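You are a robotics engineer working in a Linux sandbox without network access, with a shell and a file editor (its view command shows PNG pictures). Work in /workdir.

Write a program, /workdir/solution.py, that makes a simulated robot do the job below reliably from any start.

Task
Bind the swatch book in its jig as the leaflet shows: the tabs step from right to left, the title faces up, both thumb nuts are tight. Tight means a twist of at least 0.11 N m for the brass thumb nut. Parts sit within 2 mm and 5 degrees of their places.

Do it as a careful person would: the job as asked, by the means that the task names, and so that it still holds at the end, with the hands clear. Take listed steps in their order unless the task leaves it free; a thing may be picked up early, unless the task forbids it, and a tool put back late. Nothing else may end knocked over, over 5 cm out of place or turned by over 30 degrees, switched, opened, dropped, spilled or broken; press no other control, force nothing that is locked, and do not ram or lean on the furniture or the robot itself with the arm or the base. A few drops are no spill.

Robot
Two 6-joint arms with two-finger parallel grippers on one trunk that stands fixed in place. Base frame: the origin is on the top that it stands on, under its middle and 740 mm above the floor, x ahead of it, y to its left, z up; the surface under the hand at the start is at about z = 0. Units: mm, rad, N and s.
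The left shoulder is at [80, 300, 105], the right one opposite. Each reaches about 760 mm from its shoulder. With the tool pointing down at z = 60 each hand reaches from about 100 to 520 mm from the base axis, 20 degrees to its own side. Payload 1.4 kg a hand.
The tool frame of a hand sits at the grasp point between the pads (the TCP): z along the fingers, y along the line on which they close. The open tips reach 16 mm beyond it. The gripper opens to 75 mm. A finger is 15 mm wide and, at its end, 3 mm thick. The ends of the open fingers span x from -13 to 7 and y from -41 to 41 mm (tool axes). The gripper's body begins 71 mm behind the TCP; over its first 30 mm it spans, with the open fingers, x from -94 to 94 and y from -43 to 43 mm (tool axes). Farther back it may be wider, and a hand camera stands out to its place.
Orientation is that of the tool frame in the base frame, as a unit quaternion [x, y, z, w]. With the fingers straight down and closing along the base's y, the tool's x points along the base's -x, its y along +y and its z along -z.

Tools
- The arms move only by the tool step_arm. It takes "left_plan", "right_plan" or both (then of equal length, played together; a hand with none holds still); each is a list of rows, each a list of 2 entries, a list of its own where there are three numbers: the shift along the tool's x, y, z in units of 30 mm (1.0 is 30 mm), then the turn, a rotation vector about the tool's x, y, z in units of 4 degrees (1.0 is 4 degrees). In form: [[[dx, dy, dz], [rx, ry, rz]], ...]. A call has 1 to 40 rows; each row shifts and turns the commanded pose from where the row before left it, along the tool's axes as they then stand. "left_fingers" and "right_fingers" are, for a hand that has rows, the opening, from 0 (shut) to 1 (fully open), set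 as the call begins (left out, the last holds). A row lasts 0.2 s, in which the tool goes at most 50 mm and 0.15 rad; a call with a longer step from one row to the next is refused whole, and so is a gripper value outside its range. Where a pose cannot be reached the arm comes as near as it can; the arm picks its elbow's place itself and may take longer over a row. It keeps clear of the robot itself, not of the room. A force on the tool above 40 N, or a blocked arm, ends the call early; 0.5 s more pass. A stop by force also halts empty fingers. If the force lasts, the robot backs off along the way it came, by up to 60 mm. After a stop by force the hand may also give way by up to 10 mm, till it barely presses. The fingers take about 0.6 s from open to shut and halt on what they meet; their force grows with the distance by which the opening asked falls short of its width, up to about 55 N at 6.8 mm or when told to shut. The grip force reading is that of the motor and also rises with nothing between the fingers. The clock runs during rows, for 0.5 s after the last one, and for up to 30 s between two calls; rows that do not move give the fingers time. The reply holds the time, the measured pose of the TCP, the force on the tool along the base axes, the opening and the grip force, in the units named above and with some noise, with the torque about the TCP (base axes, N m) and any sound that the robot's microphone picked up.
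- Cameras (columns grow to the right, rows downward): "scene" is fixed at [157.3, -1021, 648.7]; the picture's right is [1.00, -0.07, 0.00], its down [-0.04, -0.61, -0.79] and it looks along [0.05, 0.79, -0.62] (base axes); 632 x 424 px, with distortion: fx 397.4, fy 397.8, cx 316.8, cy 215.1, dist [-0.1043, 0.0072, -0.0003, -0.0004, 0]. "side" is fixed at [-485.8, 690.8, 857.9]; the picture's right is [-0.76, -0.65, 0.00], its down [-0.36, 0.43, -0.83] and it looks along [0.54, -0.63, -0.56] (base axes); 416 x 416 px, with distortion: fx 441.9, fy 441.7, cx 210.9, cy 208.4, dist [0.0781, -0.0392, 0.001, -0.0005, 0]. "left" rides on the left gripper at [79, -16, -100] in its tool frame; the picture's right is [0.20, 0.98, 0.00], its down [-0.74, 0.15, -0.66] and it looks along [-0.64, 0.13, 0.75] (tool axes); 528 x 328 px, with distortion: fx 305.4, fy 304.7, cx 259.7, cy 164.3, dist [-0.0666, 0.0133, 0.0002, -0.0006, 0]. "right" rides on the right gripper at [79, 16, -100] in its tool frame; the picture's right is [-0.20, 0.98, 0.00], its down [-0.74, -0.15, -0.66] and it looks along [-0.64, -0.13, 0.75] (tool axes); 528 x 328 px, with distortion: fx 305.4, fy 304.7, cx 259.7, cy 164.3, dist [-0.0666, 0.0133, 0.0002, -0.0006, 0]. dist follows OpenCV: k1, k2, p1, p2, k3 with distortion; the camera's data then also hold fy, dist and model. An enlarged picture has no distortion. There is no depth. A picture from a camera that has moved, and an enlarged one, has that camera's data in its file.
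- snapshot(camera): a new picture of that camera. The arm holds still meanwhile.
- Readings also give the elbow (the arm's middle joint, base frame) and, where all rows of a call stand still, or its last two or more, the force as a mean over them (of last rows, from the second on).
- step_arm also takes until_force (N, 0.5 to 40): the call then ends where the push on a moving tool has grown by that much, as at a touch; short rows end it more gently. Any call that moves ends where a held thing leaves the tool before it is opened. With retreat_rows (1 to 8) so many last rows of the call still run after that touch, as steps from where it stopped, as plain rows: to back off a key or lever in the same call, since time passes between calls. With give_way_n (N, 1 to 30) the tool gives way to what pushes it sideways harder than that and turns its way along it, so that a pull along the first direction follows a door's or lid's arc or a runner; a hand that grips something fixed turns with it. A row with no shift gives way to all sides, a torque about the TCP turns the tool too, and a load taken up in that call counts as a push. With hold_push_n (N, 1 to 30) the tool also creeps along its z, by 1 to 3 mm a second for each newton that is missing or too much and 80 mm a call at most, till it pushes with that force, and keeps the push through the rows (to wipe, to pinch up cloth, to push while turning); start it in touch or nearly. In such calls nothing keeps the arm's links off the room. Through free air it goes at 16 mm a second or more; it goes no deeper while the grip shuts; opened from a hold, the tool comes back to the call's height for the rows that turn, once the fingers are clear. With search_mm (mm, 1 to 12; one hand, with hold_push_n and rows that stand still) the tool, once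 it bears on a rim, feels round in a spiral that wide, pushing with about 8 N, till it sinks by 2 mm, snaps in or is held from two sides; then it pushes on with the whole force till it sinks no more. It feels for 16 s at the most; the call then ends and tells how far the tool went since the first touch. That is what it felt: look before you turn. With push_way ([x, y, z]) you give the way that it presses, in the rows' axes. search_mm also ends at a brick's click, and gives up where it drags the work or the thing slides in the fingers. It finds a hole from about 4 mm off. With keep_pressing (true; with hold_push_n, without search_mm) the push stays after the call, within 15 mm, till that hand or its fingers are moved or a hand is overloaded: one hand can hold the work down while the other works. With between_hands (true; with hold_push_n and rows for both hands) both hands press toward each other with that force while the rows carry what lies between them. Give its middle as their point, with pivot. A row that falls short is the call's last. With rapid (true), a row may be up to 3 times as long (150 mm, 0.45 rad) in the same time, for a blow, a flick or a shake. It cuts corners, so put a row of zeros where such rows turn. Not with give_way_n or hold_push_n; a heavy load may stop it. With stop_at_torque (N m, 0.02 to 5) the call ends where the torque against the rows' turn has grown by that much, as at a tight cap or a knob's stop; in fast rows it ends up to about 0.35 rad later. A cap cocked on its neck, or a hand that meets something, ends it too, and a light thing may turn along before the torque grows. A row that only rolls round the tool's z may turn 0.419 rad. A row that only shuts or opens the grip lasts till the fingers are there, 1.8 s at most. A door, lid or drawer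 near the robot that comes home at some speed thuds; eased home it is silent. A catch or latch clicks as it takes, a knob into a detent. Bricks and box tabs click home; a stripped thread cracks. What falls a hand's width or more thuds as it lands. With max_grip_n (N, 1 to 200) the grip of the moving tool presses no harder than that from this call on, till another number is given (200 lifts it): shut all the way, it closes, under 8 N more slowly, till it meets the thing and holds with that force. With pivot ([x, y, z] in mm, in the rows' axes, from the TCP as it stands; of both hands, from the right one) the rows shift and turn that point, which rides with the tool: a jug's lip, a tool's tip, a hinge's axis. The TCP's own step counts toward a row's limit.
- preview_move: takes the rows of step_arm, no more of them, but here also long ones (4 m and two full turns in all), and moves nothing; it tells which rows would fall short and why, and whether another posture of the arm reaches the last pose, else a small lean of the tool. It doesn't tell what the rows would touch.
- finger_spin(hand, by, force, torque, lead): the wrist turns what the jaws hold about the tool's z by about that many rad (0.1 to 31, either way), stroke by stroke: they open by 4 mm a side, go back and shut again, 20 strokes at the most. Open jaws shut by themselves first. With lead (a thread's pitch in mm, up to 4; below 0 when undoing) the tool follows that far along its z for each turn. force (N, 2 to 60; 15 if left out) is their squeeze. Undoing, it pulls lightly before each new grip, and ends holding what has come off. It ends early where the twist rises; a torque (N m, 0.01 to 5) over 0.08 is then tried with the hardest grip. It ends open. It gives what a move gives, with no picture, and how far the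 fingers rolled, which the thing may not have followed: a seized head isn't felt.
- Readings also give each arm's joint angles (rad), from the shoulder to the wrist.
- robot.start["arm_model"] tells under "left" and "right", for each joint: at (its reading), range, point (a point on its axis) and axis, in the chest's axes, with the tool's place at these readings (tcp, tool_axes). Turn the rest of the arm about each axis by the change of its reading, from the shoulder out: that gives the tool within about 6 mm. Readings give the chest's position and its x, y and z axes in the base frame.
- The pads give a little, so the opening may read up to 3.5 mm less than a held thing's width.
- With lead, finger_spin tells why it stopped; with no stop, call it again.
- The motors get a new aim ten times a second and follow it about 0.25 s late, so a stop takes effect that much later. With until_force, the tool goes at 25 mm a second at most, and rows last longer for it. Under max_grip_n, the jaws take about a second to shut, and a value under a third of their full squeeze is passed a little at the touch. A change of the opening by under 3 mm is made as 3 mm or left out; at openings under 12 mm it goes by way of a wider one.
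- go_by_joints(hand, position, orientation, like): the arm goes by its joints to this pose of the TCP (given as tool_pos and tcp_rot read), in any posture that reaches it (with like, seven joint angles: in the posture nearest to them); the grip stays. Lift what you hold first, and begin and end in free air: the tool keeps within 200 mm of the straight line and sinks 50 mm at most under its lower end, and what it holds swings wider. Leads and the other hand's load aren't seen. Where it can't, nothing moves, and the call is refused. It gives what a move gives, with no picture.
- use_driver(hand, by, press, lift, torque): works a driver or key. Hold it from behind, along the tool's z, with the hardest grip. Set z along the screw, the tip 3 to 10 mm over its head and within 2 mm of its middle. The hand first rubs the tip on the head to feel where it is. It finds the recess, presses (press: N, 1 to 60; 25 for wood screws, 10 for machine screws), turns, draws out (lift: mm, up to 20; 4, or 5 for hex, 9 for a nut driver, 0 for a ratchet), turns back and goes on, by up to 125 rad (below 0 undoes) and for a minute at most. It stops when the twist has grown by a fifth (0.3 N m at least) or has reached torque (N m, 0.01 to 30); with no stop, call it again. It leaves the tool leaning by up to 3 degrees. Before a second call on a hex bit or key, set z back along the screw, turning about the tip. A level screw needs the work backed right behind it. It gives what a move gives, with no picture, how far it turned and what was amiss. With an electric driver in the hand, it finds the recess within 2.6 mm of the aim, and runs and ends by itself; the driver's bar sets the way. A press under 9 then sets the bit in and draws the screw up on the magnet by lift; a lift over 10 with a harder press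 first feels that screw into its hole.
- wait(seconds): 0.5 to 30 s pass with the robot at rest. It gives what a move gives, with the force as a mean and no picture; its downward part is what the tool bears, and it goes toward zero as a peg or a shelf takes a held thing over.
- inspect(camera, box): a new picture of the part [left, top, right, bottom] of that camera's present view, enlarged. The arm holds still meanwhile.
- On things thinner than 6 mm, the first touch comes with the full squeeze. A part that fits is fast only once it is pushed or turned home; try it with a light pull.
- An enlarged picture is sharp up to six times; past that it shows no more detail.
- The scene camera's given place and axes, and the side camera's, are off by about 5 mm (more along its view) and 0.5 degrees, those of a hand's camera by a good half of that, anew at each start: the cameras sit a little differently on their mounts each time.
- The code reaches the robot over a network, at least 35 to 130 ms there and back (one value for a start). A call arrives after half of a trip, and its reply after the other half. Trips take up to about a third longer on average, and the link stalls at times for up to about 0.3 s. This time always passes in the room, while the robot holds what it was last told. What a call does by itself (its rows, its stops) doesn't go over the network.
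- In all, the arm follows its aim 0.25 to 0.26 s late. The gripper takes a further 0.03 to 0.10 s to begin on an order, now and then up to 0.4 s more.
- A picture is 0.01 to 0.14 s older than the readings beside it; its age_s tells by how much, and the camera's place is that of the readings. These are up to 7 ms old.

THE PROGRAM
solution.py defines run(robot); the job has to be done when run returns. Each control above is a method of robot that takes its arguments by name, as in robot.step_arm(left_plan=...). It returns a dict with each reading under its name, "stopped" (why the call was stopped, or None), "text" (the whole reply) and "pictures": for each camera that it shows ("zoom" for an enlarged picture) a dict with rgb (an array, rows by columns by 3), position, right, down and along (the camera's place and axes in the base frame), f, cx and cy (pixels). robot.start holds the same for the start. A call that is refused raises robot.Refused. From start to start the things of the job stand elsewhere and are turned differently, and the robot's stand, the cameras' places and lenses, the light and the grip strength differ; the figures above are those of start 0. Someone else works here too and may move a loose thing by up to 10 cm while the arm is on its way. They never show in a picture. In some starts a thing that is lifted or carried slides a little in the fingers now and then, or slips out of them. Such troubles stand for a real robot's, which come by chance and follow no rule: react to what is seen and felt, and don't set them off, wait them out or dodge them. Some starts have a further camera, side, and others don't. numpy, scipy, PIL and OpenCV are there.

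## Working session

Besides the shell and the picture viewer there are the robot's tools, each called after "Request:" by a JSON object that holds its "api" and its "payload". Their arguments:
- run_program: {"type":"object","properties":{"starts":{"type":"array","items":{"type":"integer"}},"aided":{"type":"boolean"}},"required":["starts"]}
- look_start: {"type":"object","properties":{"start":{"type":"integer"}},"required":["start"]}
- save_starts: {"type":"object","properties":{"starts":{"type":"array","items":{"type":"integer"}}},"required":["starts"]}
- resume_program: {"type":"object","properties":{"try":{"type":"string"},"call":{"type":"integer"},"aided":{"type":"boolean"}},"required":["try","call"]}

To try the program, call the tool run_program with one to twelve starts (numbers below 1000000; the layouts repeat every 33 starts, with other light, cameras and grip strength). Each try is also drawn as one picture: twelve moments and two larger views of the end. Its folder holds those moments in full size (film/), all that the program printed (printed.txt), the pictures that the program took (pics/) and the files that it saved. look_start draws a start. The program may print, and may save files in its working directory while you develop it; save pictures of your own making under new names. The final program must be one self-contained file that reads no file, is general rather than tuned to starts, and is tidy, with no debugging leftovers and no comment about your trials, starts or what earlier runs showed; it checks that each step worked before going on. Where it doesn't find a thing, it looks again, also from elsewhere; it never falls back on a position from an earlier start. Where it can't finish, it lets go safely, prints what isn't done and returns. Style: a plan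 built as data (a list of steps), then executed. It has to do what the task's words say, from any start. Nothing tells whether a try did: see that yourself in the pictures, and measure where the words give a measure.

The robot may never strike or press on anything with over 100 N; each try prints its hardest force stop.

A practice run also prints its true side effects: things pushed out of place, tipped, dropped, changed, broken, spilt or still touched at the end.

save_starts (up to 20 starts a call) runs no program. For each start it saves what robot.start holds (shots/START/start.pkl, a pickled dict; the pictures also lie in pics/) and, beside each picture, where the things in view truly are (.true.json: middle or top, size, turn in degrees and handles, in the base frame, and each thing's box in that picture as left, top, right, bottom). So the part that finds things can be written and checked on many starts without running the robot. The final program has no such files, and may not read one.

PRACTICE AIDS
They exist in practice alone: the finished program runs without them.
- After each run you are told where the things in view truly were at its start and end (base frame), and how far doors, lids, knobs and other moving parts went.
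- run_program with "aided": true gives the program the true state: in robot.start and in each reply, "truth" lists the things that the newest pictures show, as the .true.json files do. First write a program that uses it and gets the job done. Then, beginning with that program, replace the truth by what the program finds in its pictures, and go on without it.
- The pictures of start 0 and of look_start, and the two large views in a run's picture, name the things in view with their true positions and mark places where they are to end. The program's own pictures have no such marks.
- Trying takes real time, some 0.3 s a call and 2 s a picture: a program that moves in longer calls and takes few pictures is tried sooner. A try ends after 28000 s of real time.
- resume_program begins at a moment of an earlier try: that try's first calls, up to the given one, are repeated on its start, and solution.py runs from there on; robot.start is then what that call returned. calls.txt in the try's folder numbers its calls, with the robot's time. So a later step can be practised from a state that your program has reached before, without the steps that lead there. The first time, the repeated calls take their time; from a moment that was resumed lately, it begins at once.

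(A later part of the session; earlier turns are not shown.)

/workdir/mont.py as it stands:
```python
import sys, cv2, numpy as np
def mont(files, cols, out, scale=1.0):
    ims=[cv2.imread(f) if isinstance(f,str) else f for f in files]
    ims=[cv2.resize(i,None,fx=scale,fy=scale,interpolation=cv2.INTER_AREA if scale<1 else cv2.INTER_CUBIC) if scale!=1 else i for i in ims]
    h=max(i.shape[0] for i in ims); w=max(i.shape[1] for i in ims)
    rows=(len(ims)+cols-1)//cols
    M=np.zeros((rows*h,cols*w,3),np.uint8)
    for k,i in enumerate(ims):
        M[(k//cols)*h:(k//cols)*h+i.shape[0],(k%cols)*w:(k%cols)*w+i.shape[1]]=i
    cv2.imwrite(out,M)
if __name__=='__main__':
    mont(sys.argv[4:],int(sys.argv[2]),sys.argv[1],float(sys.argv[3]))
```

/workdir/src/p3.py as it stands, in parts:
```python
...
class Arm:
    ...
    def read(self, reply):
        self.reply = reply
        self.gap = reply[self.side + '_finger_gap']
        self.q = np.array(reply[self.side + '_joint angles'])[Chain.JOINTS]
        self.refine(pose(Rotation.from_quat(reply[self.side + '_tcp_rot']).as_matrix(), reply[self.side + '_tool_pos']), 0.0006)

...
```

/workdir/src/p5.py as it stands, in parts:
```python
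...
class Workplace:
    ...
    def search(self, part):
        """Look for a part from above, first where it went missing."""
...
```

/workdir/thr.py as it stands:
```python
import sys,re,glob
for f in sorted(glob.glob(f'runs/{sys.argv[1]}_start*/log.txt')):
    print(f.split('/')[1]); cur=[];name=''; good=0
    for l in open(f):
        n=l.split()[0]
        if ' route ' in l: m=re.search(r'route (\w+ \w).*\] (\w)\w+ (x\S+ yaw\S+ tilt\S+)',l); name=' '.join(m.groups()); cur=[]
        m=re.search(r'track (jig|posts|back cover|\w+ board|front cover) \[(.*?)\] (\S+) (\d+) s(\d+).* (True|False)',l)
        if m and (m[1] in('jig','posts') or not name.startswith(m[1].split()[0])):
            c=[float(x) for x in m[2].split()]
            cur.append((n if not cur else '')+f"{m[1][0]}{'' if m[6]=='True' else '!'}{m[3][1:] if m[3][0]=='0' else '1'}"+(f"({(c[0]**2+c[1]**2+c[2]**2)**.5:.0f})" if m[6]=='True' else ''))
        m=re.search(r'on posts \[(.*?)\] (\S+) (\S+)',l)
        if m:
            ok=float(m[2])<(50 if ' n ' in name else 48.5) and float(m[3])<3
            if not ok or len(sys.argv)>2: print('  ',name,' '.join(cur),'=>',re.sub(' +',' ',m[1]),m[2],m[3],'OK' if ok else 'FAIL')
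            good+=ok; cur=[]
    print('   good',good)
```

```bash
cd /workdir; for s in 69 71; do echo == $s; sed -n '/CK first nut/,/TROUBLE first nut . the first nut does not show on its/p' runs/042_start$s/log.txt | awk '/does not show on its/{print; exit} {print}' | tail -22 | cut -c1-200; done
```

```text
== 69
167   track top of the stack [-0.17  0.13 -0.24 -0.03  0.03  0.06] 0.98 131 s1 sd [0.49 0.52 0.49] [0.12 0.14 0.16] 1 True
168   on posts [ 1.18 -1.32] 50.5 1.27 [1.2, -3.1, 7.2]
168   hold [ 0.83 -0.15 -0.41  0.04  1.5  -0.  ] 1.00 42 18.3
168   track top of the stack [-4.97 -1.36  5.58 -0.11  0.62 -0.1 ] 0.98 130 s7 sd [3.45 3.57 4.07] [0.2  0.25 0.25] 1 True
169   pulled 3.04 [-1.7, 1.1, -4.4]
169   track first nut [ 2.77  3.64 -1.69  0.06 -0.21  0.04] 0.98 82 s8 sd [1.91 1.94 1.26] [0.17 0.2  0.31] 1 True
170   seated [ 2.01  2.52 -1.17 -0.02 -0.1   0.1 ]
170 sweep x0 yaw0 tilt-0 roll0 -1.85 1.85
170   nut [-1.19 -0.99 -1.05 -0.2  -0.18  0.01] 0.98 82
171   nut [ 0.34  0.43 -0.19  0.   -0.32 -0.09] 0.99 83
172   line [ 2.95 -2.01  2.14] [-0.33  0.62 -1.48  1.56  1.63 -0.75] z 46.52 sag [-0.02 -0.66 -1.28  0.36 -0.12  0.06] fr [-0.36  1.53  0.82  1.4   1.75  0.9 ]
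172   line [ 1.58 -0.86  0.99] [-0.16  0.48 -1.23  1.46  1.82 -0.78] z 46.52 sag [ 0.09 -0.85 -0.84  0.21 -0.03  0.09] fr [-0.33  1.47  0.69  1.35  1.78  0.89]
172   line [ 1.18 -1.61  1.11] [-0.46  0.31 -0.65  1.28  1.53 -1.47] z 46.52 sag [-0.02 -1.01 -0.4   0.07 -0.14 -0.25] fr [-0.36  1.42  0.56  1.31  1.75  0.99]
172   stroke False [ 8.09 -0.17  2.79  1.85] [ 0.7  -2.54  1.7  -1.08  0.12 -1.39] [3.4, -4.3, 1.5] [0.01, 0.02, 0.07] 18.9 54.3 t 1401.1
172   nut [ 0.23  5.8  -0.71 -0.46  0.52 -0.05] 0.49 41
173   nut [-0.36  7.19  0.89 -0.14  0.09 -0.02] 0.94 79
174   nut [-2.33  1.98 -0.7  -0.19 -0.98  0.01] 0.98 82
175   line [-0.75  1.23  0.66] [-0.28  1.15 -1.68  1.48  1.58 -1.45] z 46.7 sag [ 0.03 -0.64 -0.76  0.12 -0.15 -0.35] fr [-0.35  1.53  0.67  1.33  1.74  1.02]
175   stroke False [ 8.49 -0.54  2.72  1.85] [ 1.07 -2.43  1.74 -0.98  0.72 -1.84] [3.8, -3.6, 2.0] [-0.11, 0.04, 0.03] 18.6 54.0 t 1425.8
175   nut [-2.21  2.15 -0.04 -0.01 -0.17 -0.  ] 0.17 14
176   nut [-2.25  2.17 -0.04 -0.   -0.17 -0.  ] 0.15 13
177 TROUBLE first nut 0 the first nut does not show on its post
== 71
149   line [-0.78 -0.05 -1.9 ] [ 0.77  0.56 -2.07  1.83  1.94  0.76] z 52.37 sag [ 0.03  0.14 -0.4   0.14  0.04 -0.13] fr [0.83 0.69 1.67 1.7  1.93 1.13]
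149   line [-0.82 -0.73 -1.25] [ 0.55  0.03 -1.86  1.32  1.53  0.74] z 52.37 sag [-0.12 -0.26 -0.3  -0.12 -0.18 -0.26] fr [0.78 0.57 1.64 1.62 1.87 1.09]
149   stroke False [ 3.9   4.57 -2.12  1.85] [-1.01 -1.66  1.59  0.17 -0.56  1.06] [3.1, 3.1, 1.3] [-0.11, -0.15, 0.04] 18.6 60.4 t 1337.1
149   nut [-1.02  6.41 -0.64 -0.32  0.13 -0.03] 0.99 83
150   nut [-2.67 -2.34  0.22  0.55  0.24 -0.04] 0.98 82
151   line [-1.29 -1.08  0.43] [ 0.74  0.88 -2.3   1.06  1.77  1.6 ] z 51.95 sag [-0.08  0.03 -0.48 -0.34 -0.14  0.12] fr [0.8  0.65 1.69 1.55 1.88 1.21]
151   stroke False [ 3.26 -0.31 -0.59  1.84] [-0.75 -1.46  2.51 -2.1   1.18  1.89] [3.7, 2.3, 4.2] [-0.06, 0.0, 0.06] 18.4 59.3 t 1363.8
151   nut [ 2.71  5.21 -0.54  0.39  0.08 -0.02] 0.96 81
152   nut [-3.14 -3.3   0.27 -0.01  0.28  0.02] 0.98 82
153   line [-0.31 -1.46 -1.97] [ 1.26 -0.18 -2.03  0.87  2.03  1.44] z 51.68 sag [ 0.19 -0.41 -0.41 -0.51  0.01  0.18] fr [0.88 0.52 1.67 1.5  1.92 1.22]
153   line [ 0.13  0.21 -1.78] [ 1.22 -0.54 -2.09  1.23  2.19  1.54] z 51.68 sag [ 0.27 -0.74 -0.42 -0.39  0.14  0.25] fr [0.9  0.43 1.67 1.54 1.96 1.24]
153   stroke False [ 1.17  3.91 -2.23  1.86] [-0.62 -1.89  1.35 -0.97 -0.02  1.47] [3.9, 2.4, 0.7] [-0.02, 0.0, 0.06] 18.3 59.6 t 1390.7
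153   nut [ 3.86 -3.35  0.11  0.19 -0.18 -0.  ] 0.22 18
154   nut [ 0.13  8.9   0.12 -1.76  0.21 -0.01] 1.00 84
155   nut [-3.58 -2.31  0.7  -0.79  0.87  0.04] 0.91 64
156   line [2.64 0.64 4.72] [ 1.2   1.46 -2.16  1.77  1.55  1.93] z 52.5 sag [ 0.28  0.15 -0.45 -0.08 -0.14  0.47] fr [0.91 0.69 1.68 1.63 1.88 1.31]
156   line [0.8  1.47 3.  ] [ 0.84  1.55 -1.7   1.45  1.58  1.59] z 52.5 sag [ 0.11  0.5  -0.23 -0.13 -0.22  0.37] fr [0.85 0.8  1.62 1.61 1.86 1.28]
156   line [0.39 0.27 1.64] [ 1.08  2.03 -1.93  1.6   1.8   1.82] z 52.5 sag [ 0.17  0.87 -0.27 -0.07 -0.14  0.46] fr [0.87 0.91 1.63 1.63 1.88 1.31]
156   stroke False [ 4.12 -2.73 -0.81  1.83] [-0.1  -0.2   1.99 -1.3   0.52  2.39] [1.3, 1.8, 4.9] [-0.05, 0.03, 0.09] 18.3 60.2 t 1420.5
156   nut [ 4.19 -4.19  0.21 -0.02  0.12 -0.01] 0.25 18
157   nut [ 6.44  9.69 -0.21 -0.6   0.86 -0.  ] 0.30 24
158 TROUBLE first nut 1 the first nut does not show on its post
```

```bash
cd /workdir; cat > st.py <<'EOF'
import sys,re,glob,numpy as np
np.set_printoptions(precision=1,suppress=True,linewidth=200)
V=lambda s:np.array([float(x) for x in s.replace(',',' ').split()])
for f in sorted(glob.glob(f'runs/{sys.argv[1]}_start*/log.txt')):
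    if len(sys.argv)>2 and not any(f'start{s}/' in f for s in sys.argv[2:]): continue
    print(f.split('/')[1]); L=open(f).read().split('\n'); rows=[]
    for i,l in enumerate(L):
        if ' sweep ' in l: print('  ',l)
        if ' line ' in l: fr=re.search(r'sag \[(.*?)\] fr \[(.*?)\]',l); z=re.search(r' z (\S+)',l)[1]; ln=V(re.search(r'\[(.*?)\]',l)[1])
        m=re.search(r'stroke (\w+) \[(.*?)\] (None|\[.*?\]) \[(.*?)\] \[(.*?)\]',l)
        if m:
            n=[V(re.search(r'\[(.*?)\]',x)[1])[:5] for x in L[i+1:i+5] if '   nut [' in x and float(x.split()[-2])>.7]
            print('    ',m[1][0],m[3][0],'z',z,'line',ln,'end',V(m[2]),'F',V(m[4]),'Tz',V(m[5])[2],*n[:2])
        if 'nut height' in l or 'TROUBLE' in l and 'nut' in l and 'clear' not in l: print('  ',l, 'fr',fr[2] if 'height' in l else '')
EOF
python3 st.py 042 67 70 72
```

```text
042_start67
   163 sweep x0 yaw0 tilt-0 roll0 -1.85 1.85
     F [ z 49.8 line [-0.1  0.6  0.5] end [ 1.3 -1.7  0.   1.8] F [4.6 4.8 2.1] Tz 0.1 [ 1.1  2.4 -0.7  0.   0.1] [-1.7 -3.5  0.3  0.  -0. ]
     F [ z 49.37 line [-0.2 -0.1  0.6] end [ 0.6 -1.   0.2  1.8] F [3.  4.1 2.5] Tz 0.08 [ 1.9  3.5 -0.7  0.1  0.1] [-1.8 -3.6  0.3 -0.  -0.1]
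     F [ z 49.0 line [-0.3  0.3 -0.7] end [ 1.2 -1.2 -0.3  1.8] F [3.  4.9 1. ] Tz 0.05 [ 1.7  4.1 -0.6  0.4  0.2] [-1.8 -3.7  0.1 -0.1 -0.3]
     F [ z 48.51 line [-0.   0.3  0.8] end [ 0.5 -1.   0.5  1.8] F [2.9 3.9 1.2] Tz 0.08 [ 1.6  3.9 -0.8  0.1  0. ] [-1.5 -3.7  0.3 -0.  -0.1]
     F [ z 48.05 line [0.5 0.6 0.7] end [ 0.  -0.6  0.4  1.8] F [3.4 3.5 1.8] Tz 0.08 [ 1.5  3.6 -0.9  0.4 -0.1] [-1.6 -3.8  0.4 -0.4 -0.5]
     F [ z 47.61 line [ 0.2 -0.9  0.3] end [-0.1 -0.8  0.1  1.8] F [3.7 5.3 1.9] Tz 0.09 [ 1.8  3.5 -0.8  0.6  0.1] [-1.7 -3.5  0.4 -0.4 -0.4]
     F [ z 47.17 line [-0.6  0.3 -0.9] end [ 1.  -1.1 -1.1  1.8] F [4.1 6.1 1.5] Tz 0.08 [ 1.6  3.7 -0.7  0.5 -0.3] [-1.7 -3.5  0.2 -0.2 -0.2]
     F [ z 46.7 line [0.3 0.8 1.1] end [ 0.5 -0.9  0.6  1.8] F [3.5 5.4 2.2] Tz 0.04 [ 1.9  3.5 -0.7  0.5 -0.2] [-1.8 -3.4  0.3 -0.4  0.1]
     F [ z 46.26 line [-0.1  0.  -0.9] end [ 0.1 -0.8 -1.   1.8] F [5.  4.7 1.1] Tz 0.09 [ 1.4  3.1 -0.8  0.5 -0.1] [-1.6 -3.6  0.1  0.   0.1]
     F [ z 45.63 line [ 0.7 -0.9 -0.1] end [-0.1 -0.3 -0.6  1.8] F [3.4 4.9 1.9] Tz 0.09 [ 1.9  3.7 -0.8  0.2 -0.1] [-2.  -3.4  0.3 -0.1 -0. ]
     F N z 45.21 line [-0.9 -0.1 -0.2] end [-2.2  2.7 -0.1 -0.8] F [0.4 1.  0.4] Tz -0.11 [-0.6 -0.1 -0.1 -0.1  0. ]
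     T N z 45.16 line [1.1 0.2 0.8] end [-2.1  2.2  1.5 -1.8] F [-0.2  0.9 -0.5] Tz -0.09 [ 0.5  0.5 -0.3  0.  -0. ]
   187   nut height 44.85 True fr 0.33 2.69 1.66 2.03 1.56 1.27
   196 sweep x0 yaw0 tilt-0 roll0 -1.85 1.85
     F [ z 49.91 line [ 0.3 -1.  -0.6] end [ 1.6 -1.6 -0.3  1.8] F [2.9 3.4 1.9] Tz 0.1 [ 1.9  2.3 -0.8  0.4  0.2] [-2.2 -3.1  0.1  0.1  0.3]
     F [ z 49.23 line [-0.9  1.  -0.6] end [ 1.2 -1.  -0.7  1.8] F [3.9 2.6 0.2] Tz 0.07 [ 1.   3.2 -0.3  0.2  0.1] [-1.8 -2.8 -0.1  0.1  0.1]
     F [ z 48.83 line [-0.6 -0.5 -0.4] end [ 1.3 -2.2 -0.2  1.8] F [3.2 2.5 0.8] Tz 0.07 [ 2.5  3.5 -0.2 -0.2  0.1] [-1.9 -3.1 -0.   0.3 -0.1]
     F [ z 48.57 line [-0.2 -0.4 -0.1] end [-0.5 -0.5 -0.2  1.8] F [3.  2.4 0.5] Tz 0.09 [ 1.5  2.1 -0.5 -0.6  0.1] [-1.7 -2.7  0.1  0.1 -0.2]
     F [ z 48.1 line [-0.   0.8  0.8] end [ 0.2 -1.   0.5  1.8] F [4.4 2.1 2.1] Tz 0.1 [ 1.4  2.4 -0.4 -0.2 -0. ] [-1.6 -2.6 -0.1  0.2 -0.3]
     F [ z 47.62 line [ 0.3 -0.5  0.2] end [-0.  -0.8  0.1  1.9] F [4.6 4.3 0.8] Tz 0.11 [ 1.7  2.7 -0.5  0.  -0. ] [-1.2 -2.2 -0.1  0.  -0.4]
     F [ z 47.03 line [-0.6  0.3 -0.4] end [ 1.1 -3.1 -0.2  1.8] F [4.3 2.8 1.8] Tz 0.12 [ 2.6  2.7 -0.3  0.1 -0.2] [-2.1 -2.7  0.1  0.1 -0.2]
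     F [ z 46.79 line [-0.2 -0.5  0.1] end [ 0.6 -1.2 -0.2  1.8] F [3.9 3.1 1.8] Tz 0.09 [ 2.1  3.2 -0.7  0.6  0.1] [-1.9 -3.3  0.  -0.1 -0.3]
     F [ z 46.11 line [ 0.5 -0.2 -0.7] end [ 0.5 -0.9 -0.8  1.8] F [3.2 3.6 1.4] Tz 0.07 [ 2.2  3.9 -0.6  0.2 -0.2] [-2.3 -3.2  0.1 -0.1 -0.1]
     F [ z 45.66 line [0.9 0.4 1.1] end [-1.2  0.9  0.7  1.9] F [4.8 3.8 1. ] Tz 0.06 [ 1.5  2.3 -0.3 -0.  -0.2] [-1.6 -2.3  0.   0.4  0.1]
     F N z 45.35 line [ 0.2 -1.1 -0.6] end [-1.4  0.8 -0.1 -0.8] F [0.1 1.1 0.6] Tz -0.12 [-0.7 -0.1 -0.1  0.  -0.2]
     T N z 45.26 line [-0.8  0.4  0.4] end [-2.6  1.9  0.7 -1.8] F [1.7 2.2 0.7] Tz -0.12 [ 1.3  1.  -0.2  0.3 -0.2]
   220   nut height 45.08 True fr 0.37 2.59 1.96 2.04 1.56 1.4 
042_start70
   126 sweep x0 yaw0 tilt-0 roll0 -1.85 1.85
     F [ z 51.53 line [-0.6 -1.6  1.7] end [-0.1  0.6 -1.6  1.9] F [3.7 1.5 1.1] Tz 0.1 [-0.1  1.4 -2.4 -0.6  1.6] [-1.  -1.3 -0.4 -0.1 -0.1]
     F [ z 48.75 line [0.7 0.3 1.5] end [-0.2 -1.8 -0.1  1.8] F [3.4 1.4 2.7] Tz 0.1 [ 3.   1.2 -0.6 -0.4  0.2] [-3.  -2.  -0.2  0.1  0.1]
     F [ z 47.98 line [-0.9 -0.1 -1.2] end [ 0.8 -0.7 -2.1  1.8] F [4.  1.1 0.8] Tz 0.07 [ 2.4  2.3 -0.8 -0.2  0.5] [-2.5 -2.2 -0.1  0.1 -0.1]
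     F [ z 47.12 line [ 0.3 -0.2 -0. ] end [-0.3 -0.9 -1.4  1.9] F [2.8 1.2 2.6] Tz 0.1 [ 3.3  2.1 -0.5 -0.5  0.1] [-3.4 -2.1  0.3  0.3 -0. ]
     F [ z 46.9 line [ 0.6  1.1 -0.1] end [-0.1 -1.  -1.3  1.9] F [3.4 0.8 2.7] Tz 0.09 [ 3.   1.8 -0.6 -0.3  0.3] [-3.  -2.   0.1  0.5  0.1]
     F [ z 46.43 line [-1.3 -0.7 -0.7] end [ 0.5 -1.2 -1.4  1.8] F [2.7 2.3 1.5] Tz 0.09 [ 2.8  2.4 -0.3 -0.5  0.2] [-2.8 -1.9 -0.   0.9 -0.1]
     F [ z 46.06 line [ 0.2  1.1 -0.1] end [ 0.2 -1.8 -1.3  1.8] F [3.  2.5 2.7] Tz 0.07 [ 3.4  1.6 -0.4 -0.5  0.1] [-3.2 -2.  -0.1  0.1  0.2]
     F [ z 45.48 line [-0.2 -1.2 -1.1] end [-0.1 -0.1 -2.2  1.9] F [2.8 1.1 1.2] Tz 0.1 [ 3.6  2.2 -0.4 -0.4  0.1] [-2.6 -1.9 -0.1  0.2  0.1]
     F [ z 45.01 line [ 1.3  0.2 -0.4] end [-0.6  1.9 -1.4  1.9] F [3.6 2.4 1.6] Tz 0.12 [ 1.   1.6 -0.2 -0.3 -0. ] [-1.7 -1.2  0.1  0.3  0.3]
     F [ z 44.87 line [ 0.  -0.7 -0.9] end [-0.4 -0.7 -2.4  1.8] F [2.  1.5 1. ] Tz 0.12 [ 2.5  1.2 -0.6 -0.5  0.3] [-1.9 -1.8  0.1  0.   0.1]
     F N z 44.44 line [0.8 0.7 0.6] end [-1.   2.4  0.  -0.8] F [-1.   0.8 -0.2] Tz -0.12 [-0.5 -0.3 -0.2 -0.1  0.1]
     T N z 44.24 line [0.9 0.7 1.1] end [-1.1  2.2  0.9 -1.8] F [0.5 0.6 1.3] Tz -0.13 [ 0.7  0.6 -0.1  0.2  0.1]
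   150   nut height 44.15 True fr 0.71 1.08 1.61 0.72 1.66 1.65
   159 sweep x0 yaw0 tilt-0 roll0 -1.85 1.85
     F [ z 48.58 line [-0.   0.  -1.3] end [ 0.8 -2.4 -2.4  1.8] F [ 2.7 -0.7  3. ] Tz 0.05 [ 2.9  1.9  0.3 -0.4 -0.3] [-2.2 -2.5 -0.5  0.5 -0.6]
     F [ z 48.43 line [1.6 0.5 0.8] end [-0.5 -0.8 -0.2  1.8] F [4.1 1.5 3.4] Tz 0.08 [ 3.2  2.3  0.1 -0.6 -0. ] [-3.  -2.3 -0.5  0.8 -0.4]
     F [ z 47.98 line [-0.8 -0.9 -0.9] end [ 0.2  0.  -1.8  1.8] F [3.2 1.2 2.1] Tz 0.06 [ 3.2  2.2  0.1 -0.5  0. ] [-2.2 -2.1 -0.4  0.7 -0.4]
     F [ z 47.69 line [-0.1  0.1  0.3] end [-0.1  0.6 -0.8  1.8] F [3.5 1.  3.7] Tz 0.1 [ 2.1  2.2  0.  -0.3  0. ] [-2.  -2.  -0.4  0.3 -0.5]
     F [ z 47.37 line [ 0.5  0.2 -0. ] end [-0.1  0.3 -1.   1.9] F [3.2 1.4 2.6] Tz 0.05 [ 2.2  2.1 -0.1 -0.2 -0.1] [-2.3 -2.1 -0.6  0.4 -0.4]
     F [ z 46.62 line [-0.  -0.5 -0.3] end [ 0.1  2.2 -1.   1.9] F [3.2 0.  2.5] Tz 0.12 [ 1.3  2.2  0.3 -0.3 -0.2] [-1.2 -2.4 -0.5  0.6 -0.4]
     F [ z 46.39 line [ 0.6 -1.1  0.7] end [-0.2  0.7 -0.5  1.9] F [2.6 2.3 4.1] Tz 0.1 [ 1.8  2.3 -0.2 -0.  -0.5] [-2.  -2.2 -0.2  0.1 -0.6]
     F [ z 45.9 line [-2.2 -1.3 -0.7] end [-0.3  0.7 -1.5  1.8] F [3.3 1.2 2.3] Tz 0.07 [ 2.2  2.  -0.2 -0.2 -0.1] [-2.  -2.1 -0.3  0.2 -0.2]
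     F [ z 45.43 line [2.  0.5 1.2] end [-0.2  0.2 -0.1  1.9] F [2.6 1.2 3.6] Tz 0.08 [ 1.8  1.9 -0.1 -0.3 -0.3] [-1.6 -1.9 -0.2  0.  -0.4]
     F [ z 45.18 line [-2.   0.2 -0.8] end [ 0.1 -0.1 -2.   1.8] F [2.8 1.3 1. ] Tz 0.11 [ 1.9  2.2 -0.2 -0.4 -0.4] [-1.9 -2.2 -0.4  0.6 -0.3]
     F N z 44.54 line [1.4 0.1 0.5] end [-2.5  1.3 -0.4 -0.7] F [-0.4  0.2  0.9] Tz -0.07 [-0.7 -1.1 -0.2  0.1 -0.3]
     T N z 44.37 line [1.  0.6 1.2] end [-2.1  2.9  0.6 -1.7] F [-0.3  0.2  0.4] Tz 0.02 [ 0.7  1.2 -0.3 -0.2 -0.2]
   183   nut height 44.1 True fr 0.73 1.18 1.7  0.7  1.74 1.56
042_start72
   163 sweep x0 yaw0 tilt-0 roll0 -1.85 1.85
     F [ z 49.96 line [-0.  -0.9  0.3] end [-0.8 -2.2 -1.4  1.8] F [ 3.7 -0.9  3.9] Tz 0.04 [ 1.9 -0.7 -1.  -0.3  0.7] [-1.2  0.5  0.6 -0.4  0.7]
     F [ z 49.58 line [1.3 1.1 1. ] end [ 2.2 -2.4 -1.   1.8] F [3.5 1.7 5.7] Tz 0.05 [ 3.   1.7 -1.1 -0.   0.5] [-2.7 -1.7  0.5  0.4  0.6]
     F [ z 49.07 line [-1.4  0.1 -0.4] end [-0.9 -2.5 -2.5  1.8] F [3.6 1.6 2.8] Tz 0.05 [ 3.3  0.3 -1.2 -0.2  0.6] [-2.6 -0.1  0.8 -0.   0.3]
     F [ z 48.65 line [-0.1 -1.3 -0.1] end [ 1.9  0.9 -1.9  1.8] F [3.5 2.8 3.9] Tz 0.1 [ 2.2  1.9 -1.  -0.1  0.6] [-1.3 -1.9  0.8 -0.   0.4]
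     F [ z 48.45 line [-0.2  0.2  0.3] end [ 0.2 -0.3 -1.7  1.8] F [1.7 1.9 5.1] Tz 0.08 [ 0.9  2.  -1.1 -0.1  0.8] [-2.  -1.7  0.4 -0.3  0.3]
     F [ z 47.79 line [ 0.3 -0.3 -0.3] end [-1.4 -1.1 -2.2  1.8] F [3.9 2.6 3. ] Tz 0.05 [ 2.9  0.4 -1.1 -0.1  0.3] [-2.7 -0.6  0.8 -0.3  0.5]
     F [ z 47.42 line [-0.6  0.1  0.1] end [ 1.8 -1.1 -1.7  1.8] F [1.7 2.  4.8] Tz 0.05 [ 1.8  1.9 -1.  -0.1  0.4] [-1.7 -1.6  0.5 -0.2  0.5]
     F [ z 46.89 line [0.  0.1 0.3] end [ 0.1 -0.7 -1.8  1.8] F [1.7 2.8 3.6] Tz 0.08 [ 1.5  1.5 -1.1 -0.2  0.4] [-0.7 -2.2  0.7 -0.1  0.7]
     F [ z 46.49 line [0.6 0.3 0.5] end [ 0.4 -0.4 -1.4  1.8] F [2.1 1.8 4.7] Tz 0.09 [ 0.9  2.4 -1.2 -0.2  0.2] [-1.7 -1.5  0.7 -0.3  0.3]
     F [ z 45.98 line [-0.5 -0.2 -0.4] end [ 0.2 -0.7 -1.8  1.8] F [1.7 1.4 4.6] Tz 0.11 [ 1.9  1.6 -1.  -0.3  0.2] [-1.1 -1.9  0.5 -0.1  0.4]
     F N z 45.47 line [ 0.1 -1.3 -0.9] end [-1.4  0.4 -0.7 -1. ] F [0.1 1.  0.4] Tz -0.1 [ 0.1 -0.1  0.3  0.4  0.1]
     T N z 45.73 line [0.3 0.8 0.2] end [-1.3  1.8  0.2 -1.8] F [ 1.2  0.6 -0.2] Tz -0.12 [-0.8  0.8  0.2  0.3  0.4]
   187   nut height 45.9 True fr 0.86 1.05 2.34 1.98 1.46 0.14
   188 TROUBLE second nut 0 the second nut is not where it was fr 
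   196 sweep x0 yaw0 tilt-0 roll0 -1.85 1.85
     F [ z 49.4 line [0.4 0.3 0.8] end [ 0.2 -1.9 -0.6  1.8] F [ 3.5 -0.3  3.6] Tz 0.08 [ 2.4 -0.5  0.1 -0.7 -0. ] [-1.1 -0.2 -0.1  0.3 -0.5]
     F [ z 49.36 line [ 0.8 -0.6  0.3] end [ 0.5  0.6 -1.1  1.8] F [4.3 2.7 3.5] Tz 0.08 [ 1.3  0.5 -0.3 -0.4  0. ] [-1.6 -0.5 -0.   0.6 -0.4]
     F [ z 49.04 line [-0.4  1.3  0.7] end [-0.2 -1.4 -1.   1.8] F [3.7 1.7 2.2] Tz 0.06 [ 1.2  0.3 -0.4 -0.6 -0.1] [-0.8 -0.3 -0.2  0.4 -0.5]
     F [ z 48.51 line [ 1.6 -0.3 -0.1] end [ 0.2  0.8 -1.5  1.8] F [5.  2.3 1.8] Tz 0.07 [ 1.2  0.2 -0.2 -0.3 -0.3] [-1.6 -0.2 -0.2  0.5 -0.4]
     F [ z 48.15 line [-0.6 -0.5 -0.1] end [ 0.2  0.1 -1.3  1.8] F [4.7 2.1 1.7] Tz 0.07 [ 1.4  0.3 -0.3 -0.2 -0. ] [-1.2 -0.3 -0.4  0.4 -0.3]
     F [ z 47.39 line [-0.1 -0.   0.9] end [ 0.3 -0.1 -0.5  1.8] F [3.6 1.6 2.6] Tz 0.08 [ 1.3  0.3 -0.3 -0.2 -0.2] [-1.1 -0.3 -0.3 -0.1 -0.6]
     F [ z 46.87 line [0.  1.  0.4] end [ 0.2 -0.6 -1.1  1.8] F [3.4 1.3 3.3] Tz 0.08 [ 1.   0.5 -0.2 -0.3 -0.3] [-1.1 -0.8  0.1  0.2 -0.3]
     F [ z 46.71 line [ 0.3 -0.5  0.1] end [-0.   0.4 -1.2  1.8] F [4.1 1.2 3.3] Tz 0.11 [ 1.1  0.8 -0.4 -0.3 -0.2] [-0.9 -0.8  0.1  0.2 -0.6]
     F [ z 46.46 line [-0.3 -0.5 -0.2] end [-0.1  0.3 -1.5  1.8] F [4.8 2.3 2.1] Tz 0.04 [ 0.9  0.6 -0.3 -0.5 -0.3] [-0.8 -0.2 -0.3  0.2 -0.7]
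     F [ z 45.89 line [-0.5 -0.7  0.2] end [ 0.5  1.5 -1.2  1.8] F [3.  0.8 3.6] Tz 0.07 [-0.5  0.1 -0.3 -0.8 -0.1] [ 0.1 -0.2 -0.2  0.4 -0.6]
     F N z 45.41 line [0.7 1.7 0.1] end [ 0.1  0.4 -0.5 -0.9] F [-0.4  1.5 -0.2] Tz -0.12 [ 0.1 -0.8 -0.1  0.7 -0.5]
     T N z 45.31 line [-0.3 -1.3 -0.4] end [ 0.1  0.5 -0.8 -1.8] F [ 1.6  0.4 -0.1] Tz -0.12 [-0.8  0.9  0.   0.5 -0.3]
   220   nut height 45.35 True fr 0.92 1.13 1.92 1.99 1.54 0.17
```

```bash
cd /workdir; for s in 71 86 93 97 75; do echo == $s; awk '/CK first nut/{p=1} p&&/ sweep /{exit} p' runs/042_start$s/log.txt | grep -E "on posts|pulled|seated|seen|route" | cut -c1-170| tail -7; python3 st.py 042 $s | head -8; grep -m1 " line " runs/042_start$s/log.txt | sed 's/.*sag/sag/'; done
```

```text
== 71
131 route first nut [ 701.73 -189.7   -11.2    -6.43    9.43  -11.4 ] right x0 yaw0 tilt43 roll0 [ 408. -300.    0.] t 1163.3
132 route first nut [ 479.85 -156.83   -0.03    0.01    0.     -5.64] right x0 yaw0 tilt-0 roll0 None t 1189.6
138   seen [ 1.19 -0.08] 51.86
139   seen [1.08 0.01] 54.7
140   seen [-0.4  -0.53] 54.27
141   on posts [-0.37 -0.57] 48.28 1.94 [0.5, -0.7, 8.2]
142   seated [ 1.45 -1.1   0.62  0.09  0.1  -0.01]
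042_start71
   132 TROUBLE first nut 0 the first nut is not where it was fr 
   142 sweep x0 yaw0 tilt-0 roll0 -1.85 1.85
     F [ z 50.33 line [-0.3 -0.6 -1.1] end [6.5 4.4 0.6 1.9] F [3.3 1.7 2.6] Tz 0.07 [-3.   7.7  1.   0.  -0.6] [-3.1 -2.4  1.2 -0.3  0.6]
     F [ z 52.59 line [0.5 0.9 1.9] end [3.4 0.1 0.3 1.8] F [3.  2.  5.6] Tz 0.1 [ 2.6  5.8 -0.7 -0.   0.2] [-4.2 -2.7  0.5  0.2  0.8]
     F [ z 52.37 line [-0.8 -0.7 -1.2] end [ 3.9  4.6 -2.1  1.9] F [3.1 3.1 1.3] Tz 0.04 [-1.   6.4 -0.6 -0.3  0.1] [-2.7 -2.3  0.2  0.6  0.2]
     F [ z 51.95 line [-1.3 -1.1  0.4] end [ 3.3 -0.3 -0.6  1.8] F [3.7 2.3 4.2] Tz 0.06 [ 2.7  5.2 -0.5  0.4  0.1] [-3.1 -3.3  0.3 -0.   0.3]
     F [ z 51.68 line [ 0.1  0.2 -1.8] end [ 1.2  3.9 -2.2  1.9] F [3.9 2.4 0.7] Tz 0.06 [ 0.1  8.9  0.1 -1.8  0.2] [-3.6 -2.3  0.7 -0.8  0.9]
sag [ 0.33  0.01 -0.54  0.29 -0.06  0.26] fr [0.92 0.65 1.71 1.74 1.9  1.25]
== 86
149 route first nut [ 512.46 -197.38   -0.03    0.     -0.     -0.42] right x0 yaw0 tilt8 roll0 None t 1200.5
156   seen [ 0.8  -0.43] 53.56
157   seen [0.5  0.55] 53.07
158   on posts [-0.21  0.4 ] 48.77 2.15 [2.6, 0.7, 7.9]
159   seated [-0.04 -0.66  0.68  0.16  0.09 -0.03]
042_start86
   159 sweep x0 yaw0 tilt-0 roll0 -1.85 1.85
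     F [ z 49.97 line [-0.1 -0.4 -2.6] end [ 6.  -1.6 -0.9  1.8] F [4.1 2.2 2.7] Tz 0.06 [ 5.9  2.6  1.3 -0.  -0.5] [-5.1  1.3  0.9 -0.   0.1]
     F [ z 52.19 line [0.2 0.2 1.6] end [-0.6 -1.9  0.4  1.8] F [4.5 3.  5.7] Tz 0.07 [ 5.9  1.6  1.  -1.7 -0.4] [-4.5  1.4  1.  -1.7  0.7]
     F [ z 54.17 line [-0.6  0.5 -1.2] end [ 1.8 -2.5 -3.7  1.8] F [5.  2.5 2.6] Tz 0.1 [ 4.2 -0.1 -1.7  1.   1.1] [-2.9  0.8  0.2  0.5 -0.4]
     F [ z 52.7 line [ 0.3 -0.2 -0.4] end [ 3.4  4.2 -1.6  1.8] F [3.9 2.3 2.8] Tz 0.09 [ 0.8  4.5 -0.8  0.1  0.3] [-3.2  0.9  0.4  0.3  0.3]
     F [ z 52.36 line [-1.2 -0.3 -0.9] end [ 1.2  4.5 -0.9  1.9] F [4.4 2.7 2.4] Tz 0.09 [ 2.2  1.3 -1.1  1.4  1.5] [-3.   0.9  1.1  1.1  1.3]
     F [ z 52.42 line [ 0.9 -0.  -0.8] end [ 1.6  3.4 -2.   1.9] F [4.1 3.  2.2] Tz 0.04 [ 4.   1.9 -1.1  1.3  1.4] [-2.9  1.   0.8 -0.1  1.2]
sag [-0.02  0.09 -0.74  0.12 -0.16  0.2 ] fr [0.82 0.61 1.85 2.42 1.55 1.21]
== 93
277 route first nut [394.21  42.21  -0.02   0.01   0.01 -25.58] left x0 yaw0 tilt8 roll0 None t 2301.1
282   seen [-3.55  1.4 ] 49.55
283   on posts [-2.95  0.7 ] 49.14 0.6 [3.7, -2.1, 9.8]
284   pulled -3.26 [-1.6, 1.0, -2.8]
287   seen [0.74 0.12] 53.36
288   on posts [ 0.82 -0.79] 47.26 1.59 [1.6, -2.1, 6.8]
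289   seated [-0.09  0.59 -0.72  0.21 -0.13  0.07]
042_start93
   289 sweep x0 yaw0 tilt-0 roll0 -1.85 1.85
     F [ z 47.33 line [ 0.6  1.4 -0.3] end [-0.3 -5.8  3.1  1.8] F [ 3.1 -3.3  5.9] Tz 0.08 [ 7.1 -0.7  1.9 -0.3  0.1] [-4.4  3.5 -0.   0.3 -0. ]
     F [ z 49.21 line [ 1.9 -1.4  2.4] end [ 2.  -2.3  3.2  1.8] F [ 2.1 -3.8  5.4] Tz 0.04 [ 6.8 -0.7  0.7 -0.3 -0.2] [-3.5  1.8 -0.9  0.1 -0.2]
     F [ z 49.01 line [-0.5  0.3 -1.2] end [ 2.2  4.6 -0.3  1.9] F [ 4.3 -2.9  2.7] Tz 0.06 [-3.5  5.5  1.8 -1.6 -0.5] [-3.7  2.4 -0.6 -2.2 -0.2]
     F [ z 50.27 line [ 1.6 -1.1  0.2] end [ 2.8  4.3 -0.2  1.9] F [ 3.2 -2.3  2.5] Tz 0.11 [-0.7  8.6 -0.2 -1.5  0.1] [-3.9  2.  -0.9 -2.3  0.2]
     F [ z 49.2 line [-0.7  0.1  2.1] end [3.8 0.9 2.1 1.9] F [ 2.7 -2.8  5.4] Tz 0.05
   304 TROUBLE first nut 0 the first nut does not show on its post fr 
sag [-0.41 -1.3  -0.22 -1.01 -0.21 -0.18] fr [0.63 0.23 1.54 1.01 1.83 0.82]
== 97
136 route first nut [ 307.27 -188.58   -0.96   -0.07    0.      6.06] right x0 yaw0 tilt-0 roll0 None t 1044.2
142   seen [0.75 0.1 ] 54.13
143   seen [0.16 0.51] 54.18
144   on posts [0.51 0.77] 48.05 1.67 [0.2, -1.3, 6.9]
145   seated [-0.05 -0.78  0.14  0.02  0.08 -0.01]
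042_start97
   145 sweep x0 yaw0 tilt-0 roll0 -1.85 1.85
     F [ z 49.81 line [-0.7  0.  -0.3] end [ 1.5 -4.1 -1.4  1.8] F [ 3.3  2.2 -0.2] Tz 0.1 [ 4.2  3.2 -1.   0.1  0.4] [-3.5 -2.8  0.7 -0.   0.5]
     F [ z 49.53 line [ 0.   0.3 -1.4] end [ 5.   0.7 -0.1  1.8] F [2.2 2.4 0.1] Tz 0.07 [ 1.5  7.1  0.4 -0.1 -0.6] [-5.3 -2.8  1.5 -0.   0.6]
     F [ z 51.43 line [-0.3  0.8  0.6] end [ 5.8  2.6 -0.2  1.8] F [ 3.1  1.7 -0.7] Tz 0.06 [-0.5  7.9 -0.9  0.8  0.2] [-4.3 -1.8  1.  -0.1  0.7]
     F [ z 51.48 line [-0.8 -0.6 -0. ] end [ 6.1  2.8 -0.4  1.8] F [ 2.6  3.8 -0.1] Tz 0.03 [-0.8  7.4 -1.  -0.1  0.3] [-4.  -2.5  0.6 -0.2  0.5]
     F [ z 51.06 line [ 0.1 -0.5 -0.1] end [ 7.3  2.  -0.2  1.8] F [ 3.3  4.  -0.3] Tz 0.07 [ 0.9  9.4 -0.9  0.2  0.7] [-4.3 -2.4  0.8 -0.1  1.1]
     F [ z 50.94 line [-0.2 -0.4 -0.1] end [ 5.4 -0.2 -0.4  1.8] F [ 3.2  2.9 -1.1] Tz 0.05 [ 2.2  7.5 -1.2 -0.4  0.1] [-3.2 -2.8  0.5  0.1  0.6]
sag [ 0.53 -0.59 -0.53 -0.07 -0.23  0.06] fr [0.86 1.98 1.52 0.84 1.42 1.31]
== 75
227 route first nut [385.07 -52.79  -4.8   10.74  -9.44   5.12] right x0 yaw0 tilt-0 roll0 None t 1825.0
232   seen [ 0.26 -0.58] 53.39
233   seen [0.34 0.17] 55.49
234   on posts [0.16 0.76] 48.47 1.3 [2.2, 1.2, 6.9]
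235   seated [ 0.16 -0.5   1.29  0.17 -0.12  0.04]
042_start75
   235 sweep x0 yaw0 tilt-0 roll0 -1.85 1.85
     F [ z 51.18 line [-1.4 -1.7 -0.8] end [ 3.6 -0.4 -1.6  1.8] F [3.  2.7 0.7] Tz 0.11 [ 2.   3.8 -1.  -0.   0.5] [-3.  -3.9  0.5  0.3 -0.1]
     F [ z 50.67 line [0.9 0.9 1.4] end [ 0.9 -0.2 -0.1  1.8] F [2.3 2.7 1.9] Tz 0.08 [ 2.5  3.9 -1.2 -0.3  0.6] [-2.3 -3.6  0.9  0.1  0.1]
     F [ z 50.37 line [0.5 0.7 1. ] end [0.5 0.2 0.3 1.9] F [3.2 2.2 2.4] Tz 0.1 [ 1.6  2.9 -1.2  0.1  0.5] [-1.8 -2.9  0.7 -0.1 -0.1]
     F [ z 49.86 line [1.  0.3 1. ] end [0.4 0.5 0.1 1.9] F [3.1 1.5 1.5] Tz 0.09 [ 1.8  2.9 -1.1  0.3  0.5] [-1.6 -3.   0.6  0.1  0.1]
     F [ z 49.31 line [ 0.2  0.9 -0.1] end [ 1.4 -1.6 -0.7  1.8] F [3.2 2.2 1.4] Tz 0.08 [ 2.9  3.7 -1.   0.7  0.6] [-2.3 -3.6  0.5  0.4  0.6]
     F [ z 48.81 line [ 0.1 -0.2  0.2] end [ 0.7 -0.9 -0.3  1.8] F [2.7 3.2 1.8] Tz 0.07 [ 3.1  3.6 -0.6  0.7 -0.1] [-2.5 -3.6  0.9  0.4  0. ]
sag [-0.21 -0.47 -0.13  0.04 -0.22  0.31] fr [0.89 1.95 1.16 1.48 1.9  1.18]
```

```bash
cd /workdir; sed -i 's/track (jig|posts|back cover|/track (jig|posts|top of the stack|/; s/m\[1\] in(.jig.,.posts.) or not name.startswith(m\[1\].split()\[0\])/m[1] in("top of the stack","posts")/' thr.py; python3 thr.py 042 | cut -c1-150 | awk '/^042/{print;next} /good/{print;next} {k=$1 $2; c[k]++; if(k!=last)n=0; last=k; if(n++<2)print; }'
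```

```text
042_start67
   orange b r x13 yaw0 tilt-0 69t.79(4) t.74(1) p1(0) p1(2) p.97(2) =>  0.33 -0.56 0.76 -0.57 53.46 0.52 FAIL
   orange b r x13 yaw0 tilt-0 74t.81(1) t.78(1) p1(0) p1(2) p1(1) => -0.46 -0.54 -0.44 -0.53 55.38 0.98 FAIL
   second w l x0 yaw0 tilt8 141t1(3) p1(0) t.98(2) t.98(1) t.98(1) =>  0.37 -0.3  52.07 0.64 FAIL
   good 14
042_start68
   first w r x0 yaw0 tilt-0 112t.98(4) p1(1) t.99(2) t1(1) t1(0) => 0.56 0.19 53.27 0.4 FAIL
   first w r x0 yaw0 tilt-0 117t.99(3) p1(1) t1(2) t1(1) t1(0) t1(0) => 0.01 1.22 53.06 0.9 FAIL
   good 14
042_start69
   teal b l x-13 yaw180 tilt-0 40t.71(10) t.80(2) p1(3) p1(3) p1(3) => -0.82 -0.2 -0.8 -0.2  54.02 0.16 FAIL
   teal b l x-13 yaw180 tilt-0 45t.74(3) t.80(1) p1(3) p1(2) p1(2) =>  1.09 -0.6 0.8 -0.6  53.08 1.39 FAIL
   second w l x0 yaw0 tilt8 146t.95(6) p1(1) t.95(2) t.94(0) t.93(0) =>  1.16 -0.51 52.64 0.12 FAIL
   first n l x0 yaw0 tilt8 160t.93(3) p1(0) t.98(1) t.98(2) t.98(0) t.99(0) t.99(0) t.98(0) =>  1.18 -1.32 50.5 1.27 FAIL
   good 12
042_start70
   orange b r x13 yaw180 tilt8 63t.80(6) t.81(0) p1(1) p1(2) p.78(5) => -0.81 -0.37 -0.93 -0.36 50.15 0.99 FAIL
   first n r x0 yaw0 tilt-0 120t.95(2) p1(0) t!.94 t!.81 t!.87 =>  0.15 -0.39 52.04 2.24 FAIL
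   good 13
042_start71
   orange b r x13 yaw180 tilt-0 65t.92(3) t.90(0) p.94(1) p1(0) p!.62 => -0.25 0.29 -0.2 0.29 49.79 0.27 FAIL
   orange b r x13 yaw180 tilt-0 70t.77(5) t.78(2) p1(1) p.78(1) p!.44 => -0.15 0.25 0.3 0.27 54.17 0.81 FAIL
   good 13
042_start72
   teal b r x-13 yaw180 tilt8 31t.76(7) t.74(2) p1(1) p.94(2) p!.34 => 0.49 0.27 0.11 0.26 54.69 0.15 FAIL
   teal b r x-13 yaw180 tilt8 36t.76(3) t.75(1) p1(2) p.97(2) p!.34 => 0.74 0.38 0.82 0.38 54.92 0.54 FAIL
   green b r x-25 yaw0 tilt-0 60t.80(9) t.80(2) p1(1) p1(2) p1(2) =>  0.58 -0.52 0.61 -0.5  53.02 1.09 FAIL
   green b r x-25 yaw0 tilt-0 65t.81(3) t.75(2) p1(1) p1(2) p1(2) =>  0.62 -0.32 0.43 -0.25 52.12 2.53 FAIL
   good 14
042_start73
   purple b r x13 yaw0 tilt-0 15t.83(3) t!.68 p!.53 p1(3) p1(2) => 1.23 0.22 1.05 0.22 49.96 0.15 FAIL
   orange b r x13 yaw180 tilt-0 70t.79(6) t.77(0) p.97(1) p.84(1) p!.38 => 0.1 0.09 0.1 0.11 55.27 1.35 FAIL
   orange b r x13 yaw180 tilt-0 75t.77(1) t.75(0) p1(1) p.84(2) p!.41 => 0.33 0.54 0.41 0.56 54.55 1.28 FAIL
   good 14
042_start74
   teal b r x-13 yaw180 tilt8 35t.76(10) t.70(1) p1(2) p.88(2) p!.34 => 0.9 0.33 0.44 0.31 54.83 0.59 FAIL
   orange b r x13 yaw180 tilt-0 70t.76(5) t.76(1) p1(1) p.84(2) p!.34 => -0.1 1.37 0.14 1.39 53.43 0.93 FAIL
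   orange b r x13 yaw180 tilt-0 75t.76(1) t.76(1) p1(1) p.97(2) p!.66 => 0.55 0.26 0.53 0.28 51.75 1.18 FAIL
   front c l x-25 yaw180 tilt24 146t.93(8) t.92(2) p1(1) p.81(1) p.84(1) => 0.53 0.15 0.83 0.16 49.17 0.61 FAIL
   good 14
042_start75
   teal b l x-13 yaw180 tilt16 35t.71(9) t.79(1) p1(1) p.81(1) p1(2) => -0.22 0.38 -0.07 0.38 53.33 0.38 FAIL
   teal b l x-13 yaw180 tilt16 42t.76(4) t.76(1) p1(2) p.88(1) p1(3) =>  0.85 -0.98 0.87 -0.98 53.98 0.85 FAIL
   green b r x-25 yaw0 tilt-0 132t.79(6) t.84(1) p1(1) p1(2) p1(2) => -0.22 -0.96 0.04 -0.95 53.54 0.69 FAIL
   first w r x0 yaw0 tilt-0 199t1(3) p1(1) t1(1) t1(0) t1(1) => 0.86 0.81 52.05 0.55 FAIL
   second w l x0 yaw0 tilt24 215t1(4) p.94(0) t.98(2) t.95(1) t.98(0) =>  0.22 -0.66 52.01 0.42 FAIL
   good 14
042_start86
   good 15
042_start93
   teal b l x-13 yaw180 tilt-0 36t.74(7) t.73(0) p1(2) p1(2) p1(2) =>  0.51 -0.07 0.37 -0.07 53.61 0.18 FAIL
   teal b l x-13 yaw180 tilt-0 41t.74(4) t.76(0) p1(2) p1(2) p1(3) => -0.23 0.48 0.03 0.47 53.26 0.23 FAIL
   orange b r x13 yaw0 tilt-0 174t.75(9) t.73(1) p1(1) p1(3) p!.72 => -0.05 -0.12 -0.5 -0.1  54.02 0.18 FAIL
   orange b r x13 yaw0 tilt-0 179t.77(2) t.76(1) p1(1) p1(3) p!.56 => -0.21 -0.41 -0. -0.41 53.06 0.42 FAIL
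   red b l x13 yaw180 tilt-0 225t.79(5) t.73(1) p1(1) p1(2) p1(1) => 0.07 0.05 0.2 0.05 52.61 0.29 FAIL
   good 14
042_start97
   good 13
```

```bash
cd /workdir; awk '/route teal/{p=1} p' runs/042_start93/log.txt | awk '$1>=35 && $1<=41' | cut -c1-170 | head -36; cd runs/042_start93; python3 ../../mont.py ../../v/m.png 2 0.9 d037* d038* d039* d040*
```

```text
35   track teal board [ 0.15  0.05 -0.15 -0.05 -0.02 -0.01] 0.92 106 s0 sd [0.48 0.47 0.5 ] [0.14 0.05 0.17] 1 True
36      sink 6.54 [0.48 0.18 6.83] 0.29 [0.5, -0.2, 3.1]
36      sink 2.73 [-0.52 -1.19  1.02] 0 [-1.9, 0.6, 1.9]
36      sink 0.0 [-0.09 -1.06  0.65] 0.65 [1.6, 0.9, 1.7]
36      sink 0.0 [-0.09 -1.06  0.65] 1.29 [0.2, 0.9, 1.7]
36      sink 0.0 [ 0.92  0.19 -0.72] 0.58 [1.6, 1.3, 2.9]
36   down [-0.86  0.39  2.52] [1.6, 1.3, 2.9] [442.2  300.84  11.98]
36   gap 43.2
36   lookout [  8 -84] [30.59 21.53 17.26 23.91] 8.97
36   hold [ 1.3  -0.02  1.    0.02 -0.46 -0.58] 0.90 73 43.2
36   track top of the stack [ 4.8   5.51 -0.86 -0.23 -0.61  0.55] 0.74 82 s13 sd [2.93 2.63 1.9 ] [0.24 0.28 0.38] 3 True
37   lookout [ 16 -72] [23.59 14.79 11.87 18.32] 8.37
37   hold [-0.04 -0.01  0.28 -0.4  -0.02 -0.02] 0.88 71 43.2
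37   track top of the stack [ 0.   -0.06  0.45 -0.    0.05  0.11] 0.73 65 s1 sd [0.85 0.74 0.77] [0.28 0.26 0.41] 2 True
38   track posts [-2.06  0.15 -0.14 -0.08 -0.    0.26] 1.00 32 s7 sd [0.82 0.77 0.57] [0.26 0.54 0.5 ] 1 True
39   track posts [ 1.37 -0.73  0.99  0.04 -0.28 -0.93] 1.00 32 s15 sd [0.54 0.63 0.54] [0.35 0.43 0.4 ] 1 True
40   lookout [  0 -24] [7.07] 3.89
40   track posts [-0.77 -1.99 -0.96 -0.19  0.24  0.21] 1.00 32 s6 sd [0.96 0.91 0.88] [0.36 0.42 0.68] 1 True
41   settle [ 0.77 -0.35  0.8  -0.35] 55.68
41   settle [-0.75  0.7  -0.75  0.7 ] 53.88
41   settle [-0.63 -0.16 -0.42 -0.17] 55.22
41   hold [ 0.03 -0.01 -0.12  0.1   0.31  0.22] 0.94 77 43.2
41   seen [-0.78 -0.2  -0.3  -0.21] 54.89
41   settle [ 0.79 -0.17  0.62 -0.16] 54.88
41   hold [-0.08 -0.06  0.23 -0.2   0.18  0.06] 0.90 74 43.2
41   seen [ 0.54 -0.01  0.41 -0.01] 54.96
41      sink 4.46 [0.09 0.04 9.16] 4.71 [2.6, -1.2, 6.2]
41   hold [-0.   -0.02 -0.01  0.13 -0.1  -0.01] 0.91 75 43.2
41   on posts [ 0.51 -0.07  0.37 -0.07] 53.61 0.18 [2.6, -1.2, 6.2]
41   lookout [  8 -84] [32.57 23.5  15.48 22.12] 8.92
41   hold [ 0.11  0.08 -0.24  0.2  -0.45 -0.15] 0.86 70 43.2
41   track top of the stack [ 2.33  3.01 -0.1  -0.12 -0.26  0.83] 0.74 80 s8 sd [1.83 1.66 1.03] [0.37 0.34 0.46] 3 True
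```

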